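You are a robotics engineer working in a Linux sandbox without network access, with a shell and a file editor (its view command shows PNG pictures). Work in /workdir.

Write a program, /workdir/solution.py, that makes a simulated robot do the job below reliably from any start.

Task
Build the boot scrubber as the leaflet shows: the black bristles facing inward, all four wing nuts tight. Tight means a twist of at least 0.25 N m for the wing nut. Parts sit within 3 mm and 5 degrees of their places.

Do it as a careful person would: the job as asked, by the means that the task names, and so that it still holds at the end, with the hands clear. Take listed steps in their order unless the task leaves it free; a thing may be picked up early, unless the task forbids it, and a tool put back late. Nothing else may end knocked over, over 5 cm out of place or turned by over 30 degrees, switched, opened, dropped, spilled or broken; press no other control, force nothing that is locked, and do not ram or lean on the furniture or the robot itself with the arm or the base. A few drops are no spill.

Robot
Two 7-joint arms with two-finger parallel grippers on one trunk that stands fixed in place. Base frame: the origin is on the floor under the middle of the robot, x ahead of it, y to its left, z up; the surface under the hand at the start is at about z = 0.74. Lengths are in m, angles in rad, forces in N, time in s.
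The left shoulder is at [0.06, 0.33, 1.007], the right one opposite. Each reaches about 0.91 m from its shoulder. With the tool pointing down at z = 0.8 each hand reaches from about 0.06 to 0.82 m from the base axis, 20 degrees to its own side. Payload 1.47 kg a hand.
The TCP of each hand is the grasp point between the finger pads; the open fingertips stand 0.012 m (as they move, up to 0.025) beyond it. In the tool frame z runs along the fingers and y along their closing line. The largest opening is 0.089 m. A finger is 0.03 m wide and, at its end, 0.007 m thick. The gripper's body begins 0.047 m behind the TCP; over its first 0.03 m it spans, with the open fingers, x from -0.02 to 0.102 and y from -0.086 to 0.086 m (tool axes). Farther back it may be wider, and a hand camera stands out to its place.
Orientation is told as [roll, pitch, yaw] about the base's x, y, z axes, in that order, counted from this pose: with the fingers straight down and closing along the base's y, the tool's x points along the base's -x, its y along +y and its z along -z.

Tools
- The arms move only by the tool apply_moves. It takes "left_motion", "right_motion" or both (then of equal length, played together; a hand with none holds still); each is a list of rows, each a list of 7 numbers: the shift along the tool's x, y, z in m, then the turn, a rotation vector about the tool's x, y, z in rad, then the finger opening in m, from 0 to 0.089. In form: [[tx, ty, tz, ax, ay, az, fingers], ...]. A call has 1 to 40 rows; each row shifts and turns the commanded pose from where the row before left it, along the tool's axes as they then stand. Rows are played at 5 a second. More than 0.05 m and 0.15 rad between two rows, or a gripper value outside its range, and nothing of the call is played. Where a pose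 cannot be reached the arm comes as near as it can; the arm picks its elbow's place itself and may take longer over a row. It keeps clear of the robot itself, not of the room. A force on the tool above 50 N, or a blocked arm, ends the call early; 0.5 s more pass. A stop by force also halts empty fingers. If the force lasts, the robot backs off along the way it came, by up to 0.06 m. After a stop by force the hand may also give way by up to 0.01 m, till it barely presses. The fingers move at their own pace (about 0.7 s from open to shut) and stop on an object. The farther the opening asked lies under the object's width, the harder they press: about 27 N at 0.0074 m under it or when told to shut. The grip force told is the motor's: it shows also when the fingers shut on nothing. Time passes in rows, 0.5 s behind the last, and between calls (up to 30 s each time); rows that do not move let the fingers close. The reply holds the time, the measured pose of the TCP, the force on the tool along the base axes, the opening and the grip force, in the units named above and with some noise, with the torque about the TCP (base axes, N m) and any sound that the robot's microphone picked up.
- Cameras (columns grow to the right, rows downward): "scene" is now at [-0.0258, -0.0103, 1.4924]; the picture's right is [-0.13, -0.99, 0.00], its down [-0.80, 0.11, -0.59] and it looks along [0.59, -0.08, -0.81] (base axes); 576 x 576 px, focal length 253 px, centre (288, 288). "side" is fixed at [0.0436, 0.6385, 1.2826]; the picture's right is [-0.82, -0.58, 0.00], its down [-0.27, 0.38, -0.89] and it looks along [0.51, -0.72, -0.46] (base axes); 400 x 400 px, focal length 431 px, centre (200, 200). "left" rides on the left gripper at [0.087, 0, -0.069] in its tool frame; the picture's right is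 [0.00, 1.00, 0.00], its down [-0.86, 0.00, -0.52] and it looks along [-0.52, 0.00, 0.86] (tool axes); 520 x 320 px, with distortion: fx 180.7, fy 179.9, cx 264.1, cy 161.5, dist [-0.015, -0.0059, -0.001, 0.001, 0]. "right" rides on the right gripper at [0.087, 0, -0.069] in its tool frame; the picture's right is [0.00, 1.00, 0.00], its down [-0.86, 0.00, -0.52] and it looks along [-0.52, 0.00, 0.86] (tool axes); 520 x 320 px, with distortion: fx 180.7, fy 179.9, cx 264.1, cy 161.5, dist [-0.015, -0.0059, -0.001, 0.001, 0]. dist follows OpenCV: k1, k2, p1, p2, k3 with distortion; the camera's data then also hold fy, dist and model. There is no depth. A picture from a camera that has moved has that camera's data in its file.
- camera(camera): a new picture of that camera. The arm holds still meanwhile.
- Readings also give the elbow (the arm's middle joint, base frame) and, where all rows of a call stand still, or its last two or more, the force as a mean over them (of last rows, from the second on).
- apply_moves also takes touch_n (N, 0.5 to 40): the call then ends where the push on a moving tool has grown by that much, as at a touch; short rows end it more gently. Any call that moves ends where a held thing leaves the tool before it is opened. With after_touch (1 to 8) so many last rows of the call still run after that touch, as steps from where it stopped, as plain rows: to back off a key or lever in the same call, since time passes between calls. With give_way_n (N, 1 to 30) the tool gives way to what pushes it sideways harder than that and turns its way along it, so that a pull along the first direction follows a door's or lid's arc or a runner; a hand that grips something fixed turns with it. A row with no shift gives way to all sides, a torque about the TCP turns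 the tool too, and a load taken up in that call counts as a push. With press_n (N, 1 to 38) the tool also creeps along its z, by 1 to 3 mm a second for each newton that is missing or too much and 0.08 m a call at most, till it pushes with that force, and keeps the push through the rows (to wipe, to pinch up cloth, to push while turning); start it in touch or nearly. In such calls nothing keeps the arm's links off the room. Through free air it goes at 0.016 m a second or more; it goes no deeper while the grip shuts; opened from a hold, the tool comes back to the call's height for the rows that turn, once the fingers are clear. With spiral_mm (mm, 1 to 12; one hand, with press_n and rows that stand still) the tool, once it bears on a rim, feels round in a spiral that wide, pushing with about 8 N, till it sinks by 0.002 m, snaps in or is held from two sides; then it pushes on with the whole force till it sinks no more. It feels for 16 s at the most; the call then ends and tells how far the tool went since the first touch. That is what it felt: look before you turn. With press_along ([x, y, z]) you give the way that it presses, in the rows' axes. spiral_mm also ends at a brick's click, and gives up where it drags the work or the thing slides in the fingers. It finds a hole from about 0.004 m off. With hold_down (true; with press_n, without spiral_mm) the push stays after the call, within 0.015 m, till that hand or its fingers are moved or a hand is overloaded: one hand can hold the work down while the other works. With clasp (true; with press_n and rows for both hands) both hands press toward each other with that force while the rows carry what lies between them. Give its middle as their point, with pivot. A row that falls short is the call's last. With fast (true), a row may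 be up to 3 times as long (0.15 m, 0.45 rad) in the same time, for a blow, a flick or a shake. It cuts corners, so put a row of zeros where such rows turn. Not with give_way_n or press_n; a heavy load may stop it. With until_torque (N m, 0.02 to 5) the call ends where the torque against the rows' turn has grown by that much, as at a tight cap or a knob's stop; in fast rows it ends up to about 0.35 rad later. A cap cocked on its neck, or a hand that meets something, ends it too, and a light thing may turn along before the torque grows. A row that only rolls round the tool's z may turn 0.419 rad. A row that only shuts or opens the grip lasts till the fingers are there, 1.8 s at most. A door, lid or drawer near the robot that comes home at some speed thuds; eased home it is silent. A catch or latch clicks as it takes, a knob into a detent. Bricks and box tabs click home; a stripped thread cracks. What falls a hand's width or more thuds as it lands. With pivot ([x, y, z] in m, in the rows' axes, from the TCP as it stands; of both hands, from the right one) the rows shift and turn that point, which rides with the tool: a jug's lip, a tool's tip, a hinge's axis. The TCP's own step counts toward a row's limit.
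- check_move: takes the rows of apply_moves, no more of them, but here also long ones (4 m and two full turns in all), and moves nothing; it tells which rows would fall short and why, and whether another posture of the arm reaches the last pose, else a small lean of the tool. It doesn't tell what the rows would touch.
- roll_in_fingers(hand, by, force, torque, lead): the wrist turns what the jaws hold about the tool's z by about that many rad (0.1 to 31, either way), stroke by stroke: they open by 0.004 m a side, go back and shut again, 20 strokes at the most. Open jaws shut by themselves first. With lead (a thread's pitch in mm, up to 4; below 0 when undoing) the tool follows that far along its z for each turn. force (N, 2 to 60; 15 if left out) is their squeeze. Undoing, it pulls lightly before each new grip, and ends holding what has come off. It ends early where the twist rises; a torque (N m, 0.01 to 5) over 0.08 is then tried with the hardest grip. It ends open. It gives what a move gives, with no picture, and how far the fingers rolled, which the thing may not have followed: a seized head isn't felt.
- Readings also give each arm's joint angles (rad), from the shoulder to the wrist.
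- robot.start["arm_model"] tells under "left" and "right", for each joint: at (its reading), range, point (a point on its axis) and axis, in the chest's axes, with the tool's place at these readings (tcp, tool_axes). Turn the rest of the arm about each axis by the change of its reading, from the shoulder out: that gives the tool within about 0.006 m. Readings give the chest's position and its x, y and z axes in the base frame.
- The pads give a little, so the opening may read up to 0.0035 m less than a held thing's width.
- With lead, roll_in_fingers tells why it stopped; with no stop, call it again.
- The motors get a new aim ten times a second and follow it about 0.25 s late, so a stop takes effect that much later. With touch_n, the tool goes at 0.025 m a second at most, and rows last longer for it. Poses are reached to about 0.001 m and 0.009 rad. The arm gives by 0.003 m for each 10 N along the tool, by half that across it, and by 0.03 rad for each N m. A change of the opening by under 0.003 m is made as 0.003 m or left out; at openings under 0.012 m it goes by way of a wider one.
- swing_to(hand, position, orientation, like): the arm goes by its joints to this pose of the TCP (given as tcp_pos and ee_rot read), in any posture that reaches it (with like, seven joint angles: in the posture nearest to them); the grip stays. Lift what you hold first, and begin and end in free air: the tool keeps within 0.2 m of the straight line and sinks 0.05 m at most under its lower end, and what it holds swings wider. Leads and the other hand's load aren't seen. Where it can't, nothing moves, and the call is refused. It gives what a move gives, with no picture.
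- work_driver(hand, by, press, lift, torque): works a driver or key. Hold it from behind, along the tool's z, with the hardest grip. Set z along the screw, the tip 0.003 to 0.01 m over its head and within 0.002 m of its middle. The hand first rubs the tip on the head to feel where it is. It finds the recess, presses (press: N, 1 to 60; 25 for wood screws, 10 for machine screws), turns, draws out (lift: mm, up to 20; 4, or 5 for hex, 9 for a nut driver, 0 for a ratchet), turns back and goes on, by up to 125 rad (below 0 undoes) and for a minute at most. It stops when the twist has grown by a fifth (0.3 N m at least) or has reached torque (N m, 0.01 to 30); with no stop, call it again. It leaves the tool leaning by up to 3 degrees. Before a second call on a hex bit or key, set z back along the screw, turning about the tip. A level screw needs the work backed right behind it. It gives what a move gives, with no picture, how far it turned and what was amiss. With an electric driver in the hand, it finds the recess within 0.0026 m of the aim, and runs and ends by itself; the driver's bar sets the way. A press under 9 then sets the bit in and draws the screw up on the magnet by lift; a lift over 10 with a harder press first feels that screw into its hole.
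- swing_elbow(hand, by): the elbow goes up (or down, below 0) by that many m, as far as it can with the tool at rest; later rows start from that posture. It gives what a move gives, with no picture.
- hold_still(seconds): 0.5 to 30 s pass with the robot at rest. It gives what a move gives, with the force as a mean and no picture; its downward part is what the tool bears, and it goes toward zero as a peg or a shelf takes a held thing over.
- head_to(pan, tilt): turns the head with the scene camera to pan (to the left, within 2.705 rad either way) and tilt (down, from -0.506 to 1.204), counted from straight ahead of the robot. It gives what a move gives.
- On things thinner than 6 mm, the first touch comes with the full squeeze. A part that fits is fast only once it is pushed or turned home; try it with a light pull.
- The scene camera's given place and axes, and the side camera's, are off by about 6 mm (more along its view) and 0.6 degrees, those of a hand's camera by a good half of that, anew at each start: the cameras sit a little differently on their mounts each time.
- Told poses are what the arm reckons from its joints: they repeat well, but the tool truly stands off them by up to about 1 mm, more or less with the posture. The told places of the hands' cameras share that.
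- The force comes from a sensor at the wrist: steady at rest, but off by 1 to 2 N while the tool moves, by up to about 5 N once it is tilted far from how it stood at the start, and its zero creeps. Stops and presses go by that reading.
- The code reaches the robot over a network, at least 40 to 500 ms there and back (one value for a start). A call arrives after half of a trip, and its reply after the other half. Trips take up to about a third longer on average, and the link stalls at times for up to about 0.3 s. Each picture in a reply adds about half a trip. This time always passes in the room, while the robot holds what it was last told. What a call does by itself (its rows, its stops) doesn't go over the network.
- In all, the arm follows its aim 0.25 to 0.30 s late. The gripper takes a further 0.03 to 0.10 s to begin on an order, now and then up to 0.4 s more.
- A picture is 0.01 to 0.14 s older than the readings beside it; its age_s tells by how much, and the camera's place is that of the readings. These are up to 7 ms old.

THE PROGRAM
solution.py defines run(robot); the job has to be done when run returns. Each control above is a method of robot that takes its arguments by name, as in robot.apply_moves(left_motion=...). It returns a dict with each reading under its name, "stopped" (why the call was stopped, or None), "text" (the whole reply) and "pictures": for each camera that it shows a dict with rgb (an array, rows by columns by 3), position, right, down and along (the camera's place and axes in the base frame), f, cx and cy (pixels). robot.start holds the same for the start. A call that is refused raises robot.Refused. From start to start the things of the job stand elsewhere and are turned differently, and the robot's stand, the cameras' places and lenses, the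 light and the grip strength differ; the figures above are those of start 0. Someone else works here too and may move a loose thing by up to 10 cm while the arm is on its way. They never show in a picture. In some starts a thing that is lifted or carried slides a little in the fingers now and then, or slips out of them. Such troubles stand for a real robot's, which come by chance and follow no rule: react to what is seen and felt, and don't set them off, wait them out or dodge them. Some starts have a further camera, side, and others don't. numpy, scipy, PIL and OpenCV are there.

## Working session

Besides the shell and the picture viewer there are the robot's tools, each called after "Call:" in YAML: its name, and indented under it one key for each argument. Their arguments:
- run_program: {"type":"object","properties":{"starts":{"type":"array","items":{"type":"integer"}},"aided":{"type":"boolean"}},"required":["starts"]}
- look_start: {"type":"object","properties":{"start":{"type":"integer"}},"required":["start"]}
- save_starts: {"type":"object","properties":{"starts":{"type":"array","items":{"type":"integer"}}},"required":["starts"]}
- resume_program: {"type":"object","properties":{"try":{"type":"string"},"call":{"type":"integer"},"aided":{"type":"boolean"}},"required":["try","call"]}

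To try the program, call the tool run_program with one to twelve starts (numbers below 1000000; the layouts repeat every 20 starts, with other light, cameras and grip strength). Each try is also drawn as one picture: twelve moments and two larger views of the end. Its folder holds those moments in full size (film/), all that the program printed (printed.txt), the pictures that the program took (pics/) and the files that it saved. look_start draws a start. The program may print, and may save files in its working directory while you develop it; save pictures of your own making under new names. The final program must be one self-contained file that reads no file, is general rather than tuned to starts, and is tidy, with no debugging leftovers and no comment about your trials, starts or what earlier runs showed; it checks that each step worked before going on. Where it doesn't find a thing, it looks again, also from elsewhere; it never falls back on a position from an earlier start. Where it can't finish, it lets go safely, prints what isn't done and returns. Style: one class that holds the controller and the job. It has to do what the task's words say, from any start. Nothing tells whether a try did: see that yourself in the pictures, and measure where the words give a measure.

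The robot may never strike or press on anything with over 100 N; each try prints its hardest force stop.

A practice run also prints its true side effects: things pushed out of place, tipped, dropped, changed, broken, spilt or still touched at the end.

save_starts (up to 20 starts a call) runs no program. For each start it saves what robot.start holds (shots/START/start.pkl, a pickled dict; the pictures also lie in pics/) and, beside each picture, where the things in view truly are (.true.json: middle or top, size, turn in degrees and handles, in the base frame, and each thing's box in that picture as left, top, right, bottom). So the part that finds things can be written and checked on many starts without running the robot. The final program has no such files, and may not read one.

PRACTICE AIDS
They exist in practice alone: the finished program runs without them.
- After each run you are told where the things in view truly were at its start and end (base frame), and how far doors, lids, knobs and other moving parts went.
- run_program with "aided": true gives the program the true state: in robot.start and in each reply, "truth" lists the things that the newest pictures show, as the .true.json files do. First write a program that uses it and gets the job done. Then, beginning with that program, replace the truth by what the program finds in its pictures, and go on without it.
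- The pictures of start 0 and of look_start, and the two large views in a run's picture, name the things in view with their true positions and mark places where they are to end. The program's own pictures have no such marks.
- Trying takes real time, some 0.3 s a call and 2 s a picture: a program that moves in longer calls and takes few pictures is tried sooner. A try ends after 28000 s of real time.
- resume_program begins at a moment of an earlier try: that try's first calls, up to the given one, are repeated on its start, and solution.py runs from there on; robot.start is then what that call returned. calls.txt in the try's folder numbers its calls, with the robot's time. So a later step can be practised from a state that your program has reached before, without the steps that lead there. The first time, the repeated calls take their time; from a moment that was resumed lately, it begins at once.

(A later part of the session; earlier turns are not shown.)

View /workdir/view/a0.png

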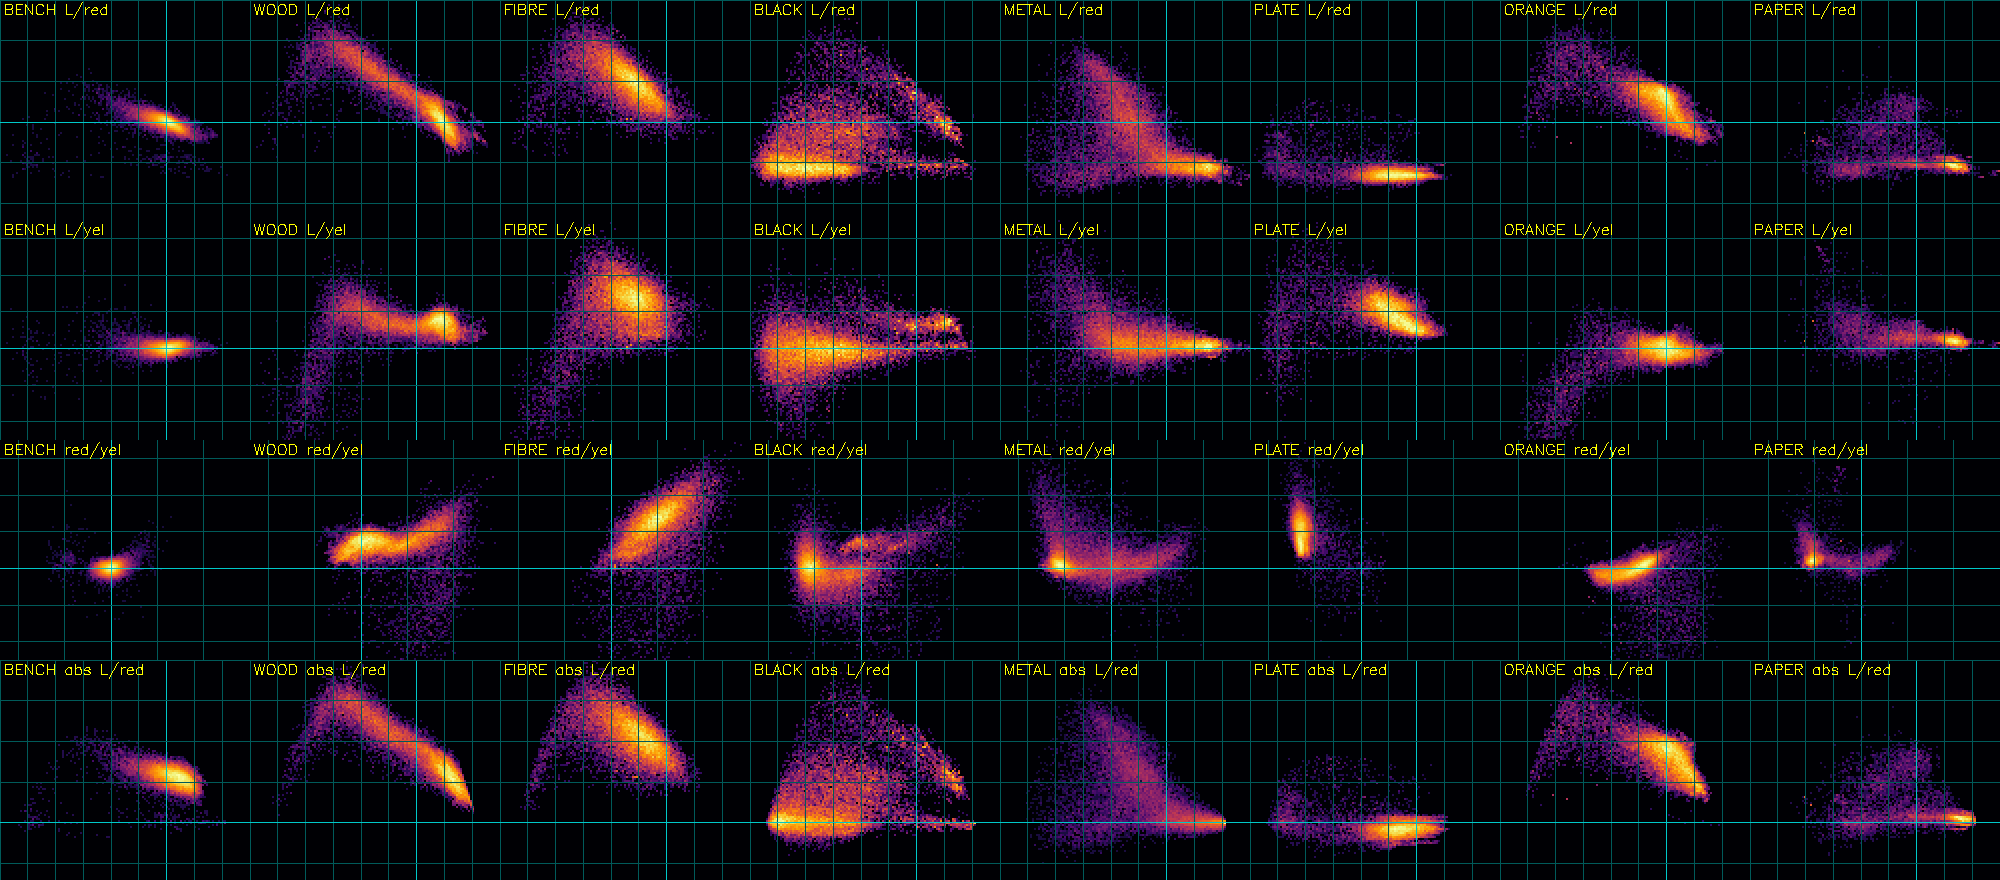

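```bash
cd /workdir/dev; ls -la . src; cat build.py tl.py; cat src/00_head.py src/10_shapes.py
```

```text
.:
total 4188
drwxr-xr-x 4 agent agent    4096 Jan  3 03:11 .
drwxr-xr-x 8 agent agent    4096 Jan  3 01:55 ..
drwxr-xr-x 2 agent agent    4096 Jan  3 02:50 __pycache__
-rw-r--r-- 1 agent agent     131 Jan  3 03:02 build.py
-rw-r--r-- 1 agent agent    9229 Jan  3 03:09 cal.pkl
-rw-r--r-- 1 agent agent    2295 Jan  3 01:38 cal0.py
-rw-r--r-- 1 agent agent     240 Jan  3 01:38 cal0_left.npy
-rw-r--r-- 1 agent agent     240 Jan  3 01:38 cal0_right.npy
-rw-r--r-- 1 agent agent     264 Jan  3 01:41 cal1.npy
-rw-r--r-- 1 agent agent    1531 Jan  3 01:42 cal1.py
-rw-r--r-- 1 agent agent     264 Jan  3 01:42 cal1l.npy
-rw-r--r-- 1 agent agent    2314 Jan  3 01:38 cam.py
-rw-r--r-- 1 agent agent 4090098 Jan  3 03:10 col.pkl
-rw-r--r-- 1 agent agent     589 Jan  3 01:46 crop.py
-rw-r--r-- 1 agent agent     204 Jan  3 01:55 data.py
-rw-r--r-- 1 agent agent     976 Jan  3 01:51 lf.py
-rw-r--r-- 1 agent agent    2588 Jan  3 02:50 mlib.py
-rw-r--r-- 1 agent agent    1187 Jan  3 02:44 mlib2.py
-rw-r--r-- 1 agent agent     670 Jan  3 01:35 mont.py
-rw-r--r-- 1 agent agent    1388 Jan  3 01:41 ov1.py
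-rw-r--r-- 1 agent agent    1439 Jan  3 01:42 ov2.py
-rw-r--r-- 1 agent agent    1467 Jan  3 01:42 ov3.py
-rw-r--r-- 1 agent agent   25332 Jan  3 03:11 sol.py
drwxr-xr-x 2 agent agent    4096 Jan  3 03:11 src
-rw-r--r-- 1 agent agent     676 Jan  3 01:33 survey.py
-rw-r--r-- 1 agent agent     780 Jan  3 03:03 t_cal.py
-rw-r--r-- 1 agent agent    2022 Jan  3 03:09 t_col.py
-rw-r--r-- 1 agent agent    1128 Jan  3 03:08 t_dim.py
-rw-r--r-- 1 agent agent    1195 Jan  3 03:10 t_em.py
-rw-r--r-- 1 agent agent    1594 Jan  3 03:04 t_glob.py
-rw-r--r-- 1 agent agent    3572 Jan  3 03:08 t_glob2.py
-rw-r--r-- 1 agent agent     443 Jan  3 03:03 t_ov.py
-rw-r--r-- 1 agent agent    1248 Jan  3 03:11 t_scene.py
-rw-r--r-- 1 agent agent     708 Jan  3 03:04 t_z.py
-rw-r--r-- 1 agent agent    2065 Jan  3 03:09 tl.py
-rw-r--r-- 1 agent agent     560 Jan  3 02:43 v1.py
-rw-r--r-- 1 agent agent     449 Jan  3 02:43 v2.py
-rw-r--r-- 1 agent agent     451 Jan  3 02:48 v3.py
-rw-r--r-- 1 agent agent     839 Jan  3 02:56 v4.py
-rw-r--r-- 1 agent agent    1228 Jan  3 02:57 v5.py
-rw-r--r-- 1 agent agent    2133 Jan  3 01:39 xlib.py

src:
total 40
drwxr-xr-x 2 agent agent 4096 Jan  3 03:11 .
drwxr-xr-x 4 agent agent 4096 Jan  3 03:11 ..
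-rw-r--r-- 1 agent agent 3127 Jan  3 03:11 00_head.py
-rw-r--r-- 1 agent agent 6380 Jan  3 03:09 10_shapes.py
-rw-r--r-- 1 agent agent 7300 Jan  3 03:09 20_pictures.py
-rw-r--r-- 1 agent agent 8525 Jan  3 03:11 30_search.py
import glob
s=''.join(open(f).read() for f in sorted(glob.glob('/workdir/dev/src/*.py')))
open('/workdir/dev/sol.py','w').write(s)
import build, pickle, glob, sys, time
from sol import *
import sol
np.set_printoptions(precision=2,suppress=True,linewidth=170)
def shots(run): return pickle.load(open(f'/workdir/runs/{run}/shots.pkl','rb'))
def runs(pat): return sorted(r.split('/')[-2] for r in glob.glob(f'/workdir/runs/{pat}/shots.pkl'))
KIND={'scrubber frame':'frame','slotted rest':'rest','scrubber leaflet':'leaflet'}
def truth(T):
    out=[]
    for o in T:
        k=KIND.get(o['name'],o['name'])
        if k not in SHAPES: continue
        y=np.radians(o['yaw'])+{'frame':np.pi/2,'sole brush':np.pi/2,'side brush':-np.pi/2}.get(k,0)
        P=flat(*o['centre'],y); P[:3,3]-=P[:3,:3]@SHAPES[k].middle
        if o['tilt']<3: P[2,3]=o['foot_top_z'][0]
        out.append(Record(kind=k,place=P,tilt=o['tilt'],centre=np.array(o['centre'])))
    return out
def yaw_of(P): return np.arctan2(P[1,0],P[0,0])
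def draw(v,things,sc=2,col=(0,255,0),im=None):
    if im is None: im=cv2.resize(v.rgb.astype(np.uint8)[...,::-1].copy(),None,fx=sc,fy=sc,interpolation=cv2.INTER_CUBIC)
    for t in things:
        m=SHAPES[t.kind]; eye=carry(np.linalg.inv(t.place),v.place[:3,3])
        so=[Record(**{**vars(s),'crisp':True}) for s in m.solids]; S=seams(so,.002 if t.kind!='wing nut' else .0007); p=S.points; a,b=S.faces; s=eye-p
        k=(((a*s).sum(1)*(b*s).sum(1)<0)|(((a*b).sum(1)<.3)&((a*s).sum(1)>0)))&~hidden(p,eye,m.solids)
        for u in (project(v,carry(t.place,p[k]))+.5)*sc-.5:
            x,y=np.round(u).astype(int)
            if 0<=x<im.shape[1] and 0<=y<im.shape[0]: im[y,x]=col
    return im
def tile(ims,c,name='a0'):
    H=max(i.shape[0] for i in ims); W=max(i.shape[1] for i in ims); M=np.zeros((-(-len(ims)//c)*H,c*W,3),np.uint8)
    for k,i in enumerate(ims): M[k//c*H:k//c*H+i.shape[0],k%c*W:k%c*W+i.shape[1]]=i
    cv2.imwrite(f'/workdir/view/{name}.png',M)
def label(im,t): im=np.ascontiguousarray(im); cv2.putText(im,t,(3,14),0,.5,(0,255,255),1); return im

def blind(v):
    if v.name!='scene': v.blind[188:,60:200]=1; v.blind[188:,320:470]=1; v.blind[285:]=1
    return v
"""Builds the boot scrubber: sole brushes, mud bar, side brushes, then four wing nuts."""
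import itertools
from types import SimpleNamespace as Record

import cv2
import numpy as np
from scipy import ndimage
from scipy.optimize import least_squares
from scipy.spatial.transform import Rotation

TABLE = 0.74                        # height of the bench top
SIDE = {"left": 1, "right": -1}
UP = np.array([0.0, 0.0, 1.0])
HAND_DOWN = np.diag([-1.0, 1.0, -1.0])

# How surfaces look. Bare steel is METAL where it mirrors the sky and MIRROR where it mirrors the bench.
BENCH, WOOD, FIBRE, BLACK, METAL, MIRROR, PLATE, ORANGE, PAPER, ROOM, UNSEEN = range(11)
# look, share; then against the bench: log brightness, spread; redness, its slope, spread; yellowness, spread
TINTS = [
    (BENCH, 0.85, 0.0, 0.22, 1.0, -0.5, 0.09, 0.0, 0.012),
    (BENCH, 0.15, -0.7, 0.5, 1.25, -0.4, 0.22, 0.0, 0.025),
    (WOOD, 0.5, 0.44, 0.2, 1.04, -1.1, 0.18, 0.068, 0.02),
    (WOOD, 0.3, -0.4, 0.4, 1.76, -0.65, 0.2, 0.067, 0.02),
    (WOOD, 0.2, -1.2, 0.35, 2.45, -0.55, 0.3, 0.096, 0.05),
    (FIBRE, 1.0, -0.65, 0.4, 1.85, -0.75, 0.28, 0.125, 0.046),
    (BLACK, 0.8, -2.0, 0.45, 0.1, 0.0, 0.22, 0.0, 0.04),
    (BLACK, 0.2, -1.2, 0.5, 0.8, 0.0, 0.5, 0.0, 0.05),
    (METAL, 0.55, 0.5, 0.3, 0.08, -0.1, 0.17, 0.008, 0.015),
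    (METAL, 0.45, -0.5, 0.5, 0.15, 0.0, 0.25, 0.04, 0.04),
    (MIRROR, 0.8, -0.65, 0.4, 1.1, -1.0, 0.4, 0.01, 0.027),
    (MIRROR, 0.2, -1.0, 0.5, 0.2, 0.0, 0.35, 0.06, 0.05),
    (PLATE, 0.85, -0.45, 0.35, -0.14, 0.0, 0.14, 0.092, 0.032),
    (PLATE, 0.15, -2.0, 0.5, 0.1, 0.0, 0.35, 0.09, 0.08),
    (ORANGE, 0.9, -0.05, 0.3, 1.42, -0.75, 0.18, 0.0, 0.018),
    (ORANGE, 0.1, -1.7, 0.35, 2.1, 0.0, 0.5, -0.1, 0.08),
    (PAPER, 0.6, 0.6, 0.25, 0.09, -0.1, 0.1, 0.02, 0.012),
    (PAPER, 0.4, -0.5, 0.6, 0.35, 0.1, 0.4, 0.035, 0.03),
]


# ---------------------------------------------------------------- poses

def spin(rotation_vector):
    return Rotation.from_rotvec(rotation_vector).as_matrix()


def pose(point=(0, 0, 0), axes=np.eye(3)):
    result = np.eye(4)
    result[:3, :3], result[:3, 3] = axes, point
    return result


def flat(x, y, z, yaw=0.0):
    return pose((x, y, z), spin(UP * yaw))


def shifted(place, by):
    return pose(place[:3, 3] + by, place[:3, :3])


def nudged(place, change):
    """The pose shifted by change[:3] and turned by change[3:], both in its own axes."""
    return place @ pose(change[:3], spin(change[3:6]))


def carry(place, points):
    return points @ place[:3, :3].T + place[:3, 3]


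def unit(vectors):
    return vectors / (np.linalg.norm(vectors, axis=-1, keepdims=True) + 1e-12)


def wrap(angle):
    return (angle + np.pi) % (2 * np.pi) - np.pi


def swing(start, end):
    """The smallest rotation vector that takes one direction to another."""
    normal = np.cross(start, end)
    return unit(normal) * np.arctan2(np.linalg.norm(normal), start @ end)


def gap(a, b):
    """Distance and angle between two poses."""
    cosine = (np.trace(a[:3, :3].T @ b[:3, :3]) - 1) / 2
    return np.linalg.norm(a[:3, 3] - b[:3, 3]), np.arccos(np.clip(cosine, -1, 1))


# ---------------------------------------------------------------- shapes (drawn in mm)

def prism(outline, low, high, look, order=(0, 1, 2), crisp=True):
    """A convex solid: the outline swept from low to high, its axes then put in that order."""
    n = len(outline)
    corners = np.array([(*q, z) for z in (low, high) for q in outline])[:, order] / 1000
    faces = [list(range(n)), list(range(n, 2 * n))]
    faces += [[i, (i + 1) % n, (i + 1) % n + n, i + n] for i in range(n)]
    first = corners[[face[:3] for face in faces]]
    normals = unit(np.cross(first[:, 1] - first[:, 0], first[:, 2] - first[:, 1]))
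    normals *= np.sign(((first[:, 0] - corners.mean(0)) * normals).sum(1))[:, None]
    edges = [edge for i in range(n) for edge in (
        (i, (i + 1) % n, 0, i + 2), (i + n, (i + 1) % n + n, 1, i + 2), (i, i + n, i + 2, (i - 1) % n + 2))]
    wire = np.vstack([np.linspace(corners[a], corners[b], 2 + int(np.linalg.norm(corners[a] - corners[b]) / 0.02))
                      for a, b, _, _ in edges])
    return Record(corners=corners, faces=faces, edges=edges, wire=np.unique(wire, axis=0), normals=normals,
                  offsets=(normals * first[:, 0]).sum(1), look=look, crisp=crisp)


def block(x, y, z, look, crisp=True):
    return prism([(x[0], y[0]), (x[1], y[0]), (x[1], y[1]), (x[0], y[1])], *z, look, crisp=crisp)


def rod(x, y, radius, z, look, crisp=True, sides=16):
    angles = np.arange(sides) * 2 * np.pi / sides
    return prism(np.c_[x + radius * np.cos(angles), y + radius * np.sin(angles)], *z, look, crisp=crisp)


def depth_in(solid, points):
    return (solid.offsets - points @ solid.normals.T).min(-1)


def hidden(points, eye, solids):
    """Which of the points the solids hide from the eye."""
    sight = eye - points
    start = points + unit(sight) * 0.0006
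    result = np.zeros(len(points), bool)
    for solid in solids:
        rate = sight @ solid.normals.T + 1e-12
        crossing = (solid.offsets - start @ solid.normals.T) / rate
        result |= np.where(rate < 0, crossing, 0).max(1) < np.where(rate > 0, crossing, 1).min(1)
    return result


def skin(solids, spacing):
    """Evenly spread surface points with their normals, areas and looks."""
    rows = []
    for solid in solids:
        for face, normal in zip(solid.faces, solid.normals):
            ring = solid.corners[face]
            along = unit(ring[1] - ring[0])
            basis = np.array([along, np.cross(normal, along)])
            plane = (ring - ring[0]) @ basis.T
            size = np.ptp(plane, axis=0)
            counts = np.maximum(np.round(size / spacing), 1).astype(int)
            grid = plane.min(0) + (np.indices(counts).reshape(2, -1).T + 0.5) * size / counts
            points = ring[0] + grid @ basis
            keep = depth_in(solid, points) > -1e-6
            for other in solids:
                if other is not solid:
                    keep &= depth_in(other, points + normal * 0.0002) < 0
            rows += [(*q, *normal, np.prod(size / counts), solid.look) for q in points[keep]]
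    rows = np.array(rows, np.float32)
    return Record(points=rows[:, :3], normals=rows[:, 3:6], areas=rows[:, 6], looks=rows[:, 7].astype(int))


def seams(solids, spacing):
    """Points along the crisp edges, with the edges' directions and their two faces' normals."""
    rows, creased = [], []
    for solid in (solid for solid in solids if solid.crisp):
        for a, b, one, two in solid.edges:
            start, step = solid.corners[a], solid.corners[b] - solid.corners[a]
            length = np.linalg.norm(step)
            count = max(round(length / spacing), int(length > 0.001))
            rows += [(start + step * (i + 0.5) / count, unit(step), solid.normals[one], solid.normals[two])
                     for i in range(count)]
            creased += [solid.look != PLATE and solid.normals[one] @ solid.normals[two] < 0.3] * count
    points, tangents, one, two = np.array(rows).reshape(-1, 4, 3).transpose(1, 0, 2)
    return Record(points=points, tangents=tangents, faces=np.array([one, two]), creased=np.array(creased))


def shape(solids, spacing, seam_spacing=0.004):
    corners = np.vstack([solid.corners for solid in solids])
    return Record(solids=solids, corners=corners, middle=(corners.min(0) + corners.max(0)) / 2,
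                  skin=skin(solids, spacing), seams=seams(solids, seam_spacing), sights=None)


def make_shapes():
    """The things on the bench. Each has x along its length and stands on z = 0."""
    both = (-1, 1)
    frame = [block((-124.8, 99.6), (-134.5, 134.5), (3, 11.3), PLATE)]
    for a, b in itertools.product(both, both):
        frame += [rod(74 * a, 31 * b, 3, (11, 32), METAL, sides=8),
                  rod(65 * a, 105 * b, 9.7, (11, 51), PLATE, sides=12),
                  rod(65 * a, 105 * b, 3.5, (51, 108), METAL, sides=8),
                  block(sorted((-110 + 4 * a, -110 + 11 * a)), sorted((59 * b, 79 * b)), (11, 39), PLATE)]
    frame += [block((-114, -106), sorted((72 * b, 79 * b)), (11, 39), PLATE, False) for b in both]
    sole = [block((-90, 90), (-25, 25), (0, 18), WOOD), block((-57, 57), (-22, 22), (18, 42), FIBRE, False)]
    sole += [rod(74 * a, 0, 4.35, (-0.05, 18.05), BLACK) for a in both]
    side = [block((-90, 90), (-14, 14), (0, 40), WOOD), block((-45, 45), (14, 42), (3, 37), BLACK, False)]
    side += [rod(65 * a, 0, 4.35, (-0.05, 40.05), BLACK) for a in both]
    wing = np.array([(6, 10), (11, 18.5), (14, 20.5), (18, 21), (20.5, 15), (17, 8), (9, 3)])
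    nut = [rod(0, 0, 9, (0, 10), METAL), rod(0, 0, 4, (-0.05, 10.05), BLACK, sides=12)]
    nut += [prism(wing * (a, 1), -2, 2, METAL, (0, 2, 1)) for a in both]
    board = [block((-115, 115), (-25, 25), (0, 8), ORANGE)]
    board += [rod(x, 0, 3, (8, 17), ORANGE, False, 6) for x in (-90, -30, 30, 90)]
    rest = [block((-50, 50), sorted((4 * a, 25 * a)), (0, 16), ORANGE) for a in both]
    leaflet = [prism([(0, 0), (135, 265), (137, 264), (2, 0)], -210, 210, PAPER, (2, 0, 1))]
    return {"frame": shape(frame, 0.02), "sole brush": shape(sole, 0.011), "side brush": shape(side, 0.011),
            "mud bar": shape([block((-70, 70), (-3, 3), (0, 45), METAL)], 0.008),
            "wing nut": shape(nut, 0.0028, 0.002), "peg board": shape(board, 0.013),
            "rest": shape(rest, 0.011), "leaflet": shape(leaflet, 0.03, 0.01)}


SHAPES = make_shapes()
```

```bash
cd /workdir/dev; cat src/20_pictures.py src/30_search.py; cat t_scene.py
```

```text
# ---------------------------------------------------------------- pictures

def make_view(name, picture, correction):
    """A picture with its camera. The told place is kept apart from the corrected one."""
    left, _, right = np.linalg.svd(np.array([picture["right"], picture["down"], picture["along"]], float).T)
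    told = pose(picture["position"], left @ right)
    return Record(name=name, rgb=picture["rgb"].astype(np.float32), told=told, place=nudged(told, correction),
                  focal=np.array([picture["f"], picture.get("fy", picture["f"])]),
                  centre=np.array([picture["cx"], picture["cy"]]) - 0.5,
                  lens=[float(k) for k in picture.get("dist", np.zeros(5))], tints=None,
                  blind=np.zeros(picture["rgb"].shape[:2], np.uint8))


def bend(lens, x, y):
    k1, k2, p1, p2, k3 = lens
    square = np.minimum(x * x + y * y, 3.5)
    gain = 1 + square * (k1 + square * (k2 + square * k3))
    return (x * gain + 2 * p1 * x * y + p2 * (square + 2 * x * x),
            y * gain + 2 * p2 * x * y + p1 * (square + 2 * y * y))


def project(view, points, place=None):
    place = view.place if place is None else place
    local = (points - place[:3, 3]) @ place[:3, :3]
    depth = np.maximum(local[..., 2], 0.005)
    return np.stack(bend(view.lens, local[..., 0] / depth, local[..., 1] / depth), -1) * view.focal + view.centre


def ground(view, pixels, height):
    """Where the rays of these pixels come to that height."""
    seen = (pixels - view.centre) / view.focal
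    true = seen.copy()
    for _ in range(6):
        true += seen - np.stack(bend(view.lens, true[..., 0], true[..., 1]), -1)
    rays = np.concatenate([true, np.ones_like(true[..., :1])], -1) @ view.place[:3, :3].T
    return view.place[:3, 3] + rays * ((height - view.place[2, 3]) / np.minimum(rays[..., 2], -0.02))[..., None]


def sample(image, pixels, blend=cv2.INTER_LINEAR):
    """The image at a table of pixels, 0 outside it."""
    return cv2.remap(image, pixels.astype(np.float32), None, blend)


def paint(image, view, solid, place, value):
    """Fills the solid's outline in the image."""
    points = carry(place, solid.wire)
    points = points[(points - view.place[:3, 3]) @ view.place[:3, 2] > 0.01]
    if len(points) > 2:
        pixels = np.round(project(view, points).clip(-3000, 3000) * 4).astype(np.int32)
        cv2.fillConvexPoly(image, cv2.convexHull(pixels), int(value), shift=2)


def expected_looks(view, bench, things):
    """What each pixel should show if the things are where they are believed to be."""
    looks = np.full(view.blind.shape, ROOM, np.uint8)
    paint(looks, view, bench, np.eye(4), BENCH)
    layers = []
    for thing in things:
        for solid in SHAPES[thing.kind].solids:
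            corners = carry(thing.place, solid.corners)
            distance = np.linalg.norm(corners.mean(0) - view.place[:3, 3])
            layers.append((corners[:, 2].max() > TABLE + 0.013, -distance, solid, thing.place))
    for *_, solid, place in sorted(layers, key=lambda layer: layer[:2]):
        paint(looks, view, solid, place, solid.look)
    looks[view.blind > 0] = UNSEEN
    return looks


def find_edges(view, model, place, reach, screens=()):
    """Pairs the model's visible edge points with the picture's edges, up to reach pixels off."""
    eye = carry(np.linalg.inv(place), view.place[:3, 3])
    facing = (model.seams.faces * unit(eye - model.seams.points)).sum(2)
    keep = (facing[0] * facing[1] < 0) | ((facing.min(0) > 0.15) & model.seams.creased)
    keep[keep] = ~hidden(model.seams.points[keep], eye, model.solids)
    points, tangents = model.seams.points[keep], model.seams.tangents[keep]
    world = carry(place, points)
    keep = (world - view.place[:3, 3]) @ view.place[:3, 2] > 0.02
    for other in screens:
        back = np.linalg.inv(other.place)
        keep &= ~hidden(carry(back, world), carry(back, view.place[:3, 3]), SHAPES[other.kind].solids)
    pixels = project(view, world)
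    along = unit(project(view, carry(place, points + tangents * 0.0005)) - pixels)
    keep &= np.all((pixels > 5) & (pixels < np.array(view.blind.shape[::-1]) - 6), 1)
    if keep.any():
        keep &= sample(view.blind, pixels[None], cv2.INTER_NEAREST)[0] == 0
    if not keep.any():
        return None
    points, pixels, along = points[keep], pixels[keep], along[keep]
    across = along[:, ::-1] * (1, -1)
    steps = np.arange(-reach - 1.5, reach + 1.51, 0.25)
    line = pixels[:, None] + across[:, None] * steps[:, None]
    profile = np.mean([sample(view.rgb, line + along[:, None] * k, cv2.INTER_CUBIC) for k in (-0.7, 0, 0.7)], 0)
    slope = ndimage.gaussian_filter1d(profile, 2.2, axis=1, order=1) * 4
    strength = np.linalg.norm(slope, axis=2)
    peak = (strength >= np.roll(strength, 1, 1)) & (strength > np.roll(strength, -1, 1)) & (abs(steps) <= reach)
    best = (strength * peak * np.exp(-(steps / reach) ** 2)).argmax(1)
    rows = np.arange(len(best))
    before, top, after = (strength[rows, np.clip(best + k, 0, len(steps) - 1)] for k in (-1, 0, 1))
    offset = steps[best] + 0.125 * (before - after) / np.minimum(before - 2 * top + after, -1e-6)
    weight = np.clip((top / np.sqrt(profile[rows, best].mean(1).clip(0) + 20) - 0.4) / 1.2, 0, 1) * peak[rows, best]
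    return Record(view=view, points=points, pixels=pixels + across * offset[:, None] * peak[rows, best, None],
                  across=across, weight=weight, rising=np.sign(slope[rows, best].sum(1)))


def fit_edges(views, model, place, spread, reaches=(4, 2.5, 1.5), screens=(), mount=None):
    """Fits a pose to the edges in the views. spread is how far each of its six parts may be off.

    With mount = (correction, spread) the camera's place on its mount is fitted too. Gives the
    pose, the share of its edge points that the pictures bear out, and the camera's correction.
    """
    correction, mount_spread = mount or (np.zeros(6), np.zeros(6))
    spreads = np.r_[spread, mount_spread, 0.2]
    free = spreads > 0
    change = np.zeros(13)

    def spell_out(values):
        change[free] = values * spreads[free]
        return nudged(place, change)

    def misses(values):
        now = spell_out(values)
        return np.concatenate([
            ((project(e.view, carry(now, e.points), nudged(e.view.told, correction + change[6:12]) if mount else None)
              - e.pixels) * e.across).sum(1) + change[12] * e.rising for e in edges])

    def cost(values):
        miss = misses(values)
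        return np.r_[weight * np.sign(miss) * np.sqrt(np.log1p((miss / softness) ** 2)), values]

    values, support = np.zeros(free.sum()), 0.0
    for reach in reaches:
        edges = [find_edges(view, model, spell_out(values), reach, screens) for view in views]
        edges = [e for e in edges if e]
        if not edges:
            break
        weight, softness = np.concatenate([e.weight for e in edges]), reach / 3
        values = least_squares(cost, values, method="lm", diff_step=None, xtol=1e-3, ftol=1e-4, max_nfev=150).x
        support = np.mean((abs(misses(values)) < 0.8) & (weight > 0.1))
        if mount:
            for view in views:
                view.place = nudged(view.told, correction + change[6:12])
    return spell_out(values), support, correction + change[6:12]


# ---------------------------------------------------------------- finding things

def colours(view):
    """Log brightness, red over blue and green over blue of every pixel."""
    logs = np.log(cv2.GaussianBlur(view.rgb, (0, 0), 0.7) + 6)
    return logs.mean(2), logs[..., 0] - logs[..., 2], logs[..., 1] - logs[..., 2]


def tint_odds(view, on_bench):
    """The log likelihood of each look at every pixel, with the bench as the colour reference."""
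    light, red, green = colours(view)
    warm = (red > 0.25) & (light > 3.5)
    if (warm & on_bench).sum() > 500:
        warm &= on_bench
    light0, red0, green0 = (np.median(c[warm]) for c in (light, red, green)) if warm.any() else (4.6, 0.56, 0.33)
    light, redness, yellow = light - light0, red / red0, green - green0 - 0.6 * (red - red0)
    odds = np.full((UNSEEN + 1, *light.shape), 0.5, np.float32)
    for look, share, light1, spread1, red1, slope, spread2, yellow1, spread3 in TINTS:
        off = ((light - light1) / spread1) ** 2 + ((redness - red1 - slope * (light - light1)) / spread2) ** 2
        off = 1 / (1 + (off + ((yellow - yellow1) / spread3) ** 2) / 5) ** 2
        odds[look] += share / (spread1 * spread2 * spread3) * off * off
    odds[ROOM] = odds[[BLACK, METAL, PLATE, PAPER]].max(0)
    return np.log(odds)


def evidence(view, model, bench, things):
    """For each look of the model: how much better it explains a pixel than what is known already."""
    expected = expected_looks(view, bench, things)
    if view.tints is None:
        view.tints = tint_odds(view, expected == BENCH)
    known = np.take_along_axis(view.tints, expected[None].astype(int), 0)[0]
    known = np.where(expected == METAL, np.maximum(known, view.tints[MIRROR]), known)
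    gains = np.zeros((PAPER + 1, *expected.shape), np.float32)
    for look in {*model.skin.looks, *[MIRROR] * (METAL in model.skin.looks)}:
        gains[look] = np.clip(view.tints[look] - known, -3, 3) * (expected != UNSEEN)
    gains[:, [0, -1]] = gains[:, :, [0, -1]] = 0
    return Record(view=view, gains=gains)


def sights(model, count=150, directions=300):
    """For viewing directions all round: an even choice of the skin points seen, and the area each stands for."""
    if model.sights is None:
        steps = np.arange(directions)
        height, angle = 1 - (2 * steps + 1) / directions, steps * np.pi * (3 - 5 ** 0.5)
        rays = np.c_[np.sqrt(1 - height ** 2)[:, None] * np.c_[np.cos(angle), np.sin(angle)], height]
        chosen, areas = [], []
        for ray in rays:
            seen = model.skin.areas * np.maximum(model.skin.normals @ ray, 0)
            seen[seen > 0] *= ~hidden(model.skin.points[seen > 0], ray * 10, model.solids)
            total = np.cumsum(seen)
            chosen.append(np.searchsorted(total, (np.arange(count) + 0.5) / count * total[-1]))
            areas.append(total[-1] / count)
        model.sights = Record(rays=rays.astype(np.float32), chosen=np.array(chosen), areas=np.array(areas))
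    return model.sights


def match(clues, model, places, distances):
    """How well each pose explains the pictures: the summed gain, and the area it was summed over."""
    table, total, covered = sights(model), 0, 0
    axes, origins = places[:, :3, :3].astype(np.float32), places[:, :3, 3].astype(np.float32)
    for clue, usual in zip(clues, distances):
        camera = clue.view.place.astype(np.float32)
        eye = np.einsum("nij,ni->nj", axes, camera[:3, 3] - origins) - model.middle.astype(np.float32)
        sight = unit(eye)
        direction = (sight @ table.rays.T).argmax(1)
        chosen = table.chosen[direction]
        points = model.skin.points[chosen] @ (axes.transpose(0, 2, 1) @ camera[:3, :3])
        points += ((origins - camera[:3, 3]) @ camera[:3, :3])[:, None]
        looks = model.skin.looks[chosen]
        if METAL in model.skin.looks:
            rise = (2 * (sight @ model.skin.normals.T) * (axes[:, 2] @ model.skin.normals.T)
                    - (sight * axes[:, 2]).sum(1)[:, None])
            looks = np.where((looks == METAL) & (np.take_along_axis(rise, chosen, 1) < -0.05), MIRROR, looks)
        depth = np.maximum(points[..., 2], 0.005)
        pixel = [(bent * float(f) + float(c) + 0.5).clip(0, size - 1).astype(np.int32) for bent, f, c, size in zip(
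            bend(clue.view.lens, points[..., 0] / depth, points[..., 1] / depth),
            clue.view.focal, clue.view.centre, clue.gains.shape[:0:-1])]
        gains = clue.gains[looks, pixel[1], pixel[0]]
        area = table.areas[direction] * (usual / np.linalg.norm(eye, axis=1)) ** 2
        total, covered = total + gains.sum(1) * area, covered + (gains != 0).sum(1) * area
    return total, covered


def guess_places(clues, model, attitudes, floors, near, radius, rng):
    """Poses in those attitudes, on those floors, each with a point of its skin on a pixel that favours it."""
    count = len(attitudes)
    axes = Rotation.from_rotvec(np.outer(rng.uniform(0, 2 * np.pi, count), UP)).as_matrix() @ attitudes
    heights = floors - (axes[:, 2] @ model.corners.T).min(1)
    spots = []
    for clue in clues:
        best = cv2.blur(clue.gains.max(0), (2, 2))
        pixels = np.argwhere(best > 1.2)[:, ::-1]
        inside = np.linalg.norm(ground(clue.view, pixels, near[2])[:, :2] - near[:2], axis=1) < radius
        spots += [(clue.view, pixels[inside])] * (inside.sum() > 3)
    if not spots:
        return np.zeros((0, 4, 4))
    candidates = rng.integers(len(model.skin.points), size=(count, 4))
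    facing = np.einsum("nj,nkj->nk", axes[:, 2], model.skin.normals[candidates]).argmax(1)
    anchors = np.einsum("nij,nj->ni", axes, model.skin.points[candidates[np.arange(count), facing]])
    places = np.tile(np.eye(4), (count, 1, 1))
    places[:, :3, :3] = axes
    for k, (view, pixels) in enumerate(spots):
        part = slice(k, None, len(spots))
        chosen = pixels[rng.integers(len(pixels), size=len(heights[part]))]
        places[part, :3, 3] = ground(view, chosen, heights[part] + anchors[part, 2]) - anchors[part]
    return places


def climb(clues, model, places, freedom, rng, lines=40):
    """Improves the best of the poses by ever smaller random steps; freedom holds the six step sizes."""
    middle = np.median(places[:, :3, 3], axis=0)
    distances = [np.linalg.norm(clue.view.place[:3, 3] - middle) for clue in clues]
    marks = np.concatenate([match(clues, model, places[k:k + 2000], distances)[0] for k in range(0, len(places), 2000)])
    brood = 8 * np.count_nonzero(freedom)
    for scale in 0.72 ** np.arange(10):
        places = places[np.argsort(-marks)[:max(3, round(lines * scale))]]
        steps = rng.normal(size=(len(places), brood, 6)) * freedom * scale
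        steps *= rng.random(steps.shape) < 0.6
        steps[:, 0] = 0
        steps, young = steps.reshape(-1, 6), np.repeat(places, brood, 0)
        centres = young[:, :3, :3] @ model.middle + young[:, :3, 3] + steps[:, :3]
        young[:, :3, :3] = spin(np.outer(steps[:, 5], UP)) @ young[:, :3, :3] @ spin(steps[:, 3:] * (1, 1, 0))
        young[:, :3, 3] = centres - young[:, :3, :3] @ model.middle
        sunk = TABLE - 0.002 - (young[:, 2, :3] @ model.corners.T).min(1) - young[:, 2, 3]
        young[:, 2, 3] += np.maximum(sunk, 0)
        marks, areas = match(clues, model, young, distances)
        best = marks.reshape(-1, brood).argmax(1) + brood * np.arange(len(places))
        places, marks, areas = young[best], marks[best], areas[best]
    best = marks.argmax()
    return Record(place=places[best], mark=marks[best] / len(clues) * 1e6, quality=marks[best] / (areas[best] + 1e-9))


def find_bench(view):
    """The bench top as a solid: the rectangle round the wood-coloured part of its plane."""
    x, y = np.meshgrid(np.arange(0, 1.4, 0.005), np.arange(-1.2, 1.2, 0.005), indexing="ij")
    light, red, _ = colours(view)
    warm = sample(((red > 0.22) & (light > 3.4)).astype(np.float32), project(view, np.dstack([x, y, x * 0 + TABLE])))
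    warm = cv2.morphologyEx((warm > 0.5).astype(np.uint8), cv2.MORPH_CLOSE, np.ones((5, 5), np.uint8))
    groups, count = ndimage.label(cv2.morphologyEx(warm, cv2.MORPH_OPEN, np.ones((21, 21), np.uint8)))
    sizes = np.bincount(groups.ravel(), minlength=2)
    top = np.isin(groups, 1 + np.flatnonzero(sizes[1:] > 0.3 * sizes[1:].max()))
    if not count:
        return None
    outline = cv2.boxPoints(cv2.minAreaRect(np.c_[x[top], y[top]].astype(np.float32) * 1000))
    return prism(outline.astype(float), TABLE * 1000 - 1, TABLE * 1000, BENCH)


from tl import *
rng=np.random.default_rng(0); ims=[]
for r in runs('00[67]*'):
    S=shots(r); v=make_view('scene',S[0]['pic'],np.zeros(6)); T=truth(S[0]['truth']); t0=time.time()
    bench=find_bench(v); known=[]; line=''
    for kind in ['leaflet','frame','sole brush','sole brush','side brush','side brush','peg board','rest','mud bar']+['wing nut']*5:
        m=SHAPES[kind]; cl=[evidence(v,m,bench,known)]; n=3000
        P=guess_places(cl,m,np.tile(np.eye(3),(n,1,1)),np.full(n,TABLE+.004*(kind=='mud bar')),np.array([.55,0,.76]),.9,rng)
        if not len(P): line+=' none'; continue
        sz=np.ptp(m.corners,axis=0).max(); f=climb(cl,m,P,np.array([sz/12,sz/12,0,0,0,.2 if sz>.1 else .5]),rng); known.append(Record(kind=kind,place=f.place))
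        c=carry(f.place,m.middle); t=min([t for t in T if t.kind==kind],key=lambda t:np.linalg.norm(t.centre-c),default=None)
        if t: line+=f' {kind[:4]} {np.linalg.norm(t.centre-c)*1e3:.0f}/{np.degrees(wrap(2*(yaw_of(f.place)-yaw_of(t.place))))/2:.0f} {f.mark:.0f} {f.quality:.1f}|'
    print(r[-2:],line,round(time.time()-t0,1))
    im=draw(v,known); cv2.polylines(im,[(project(v,bench.corners[:4])*2).astype(np.int32)],True,(255,0,255)); ims.append(im[280:760,150:1000])
tile(ims[:8],2)
```

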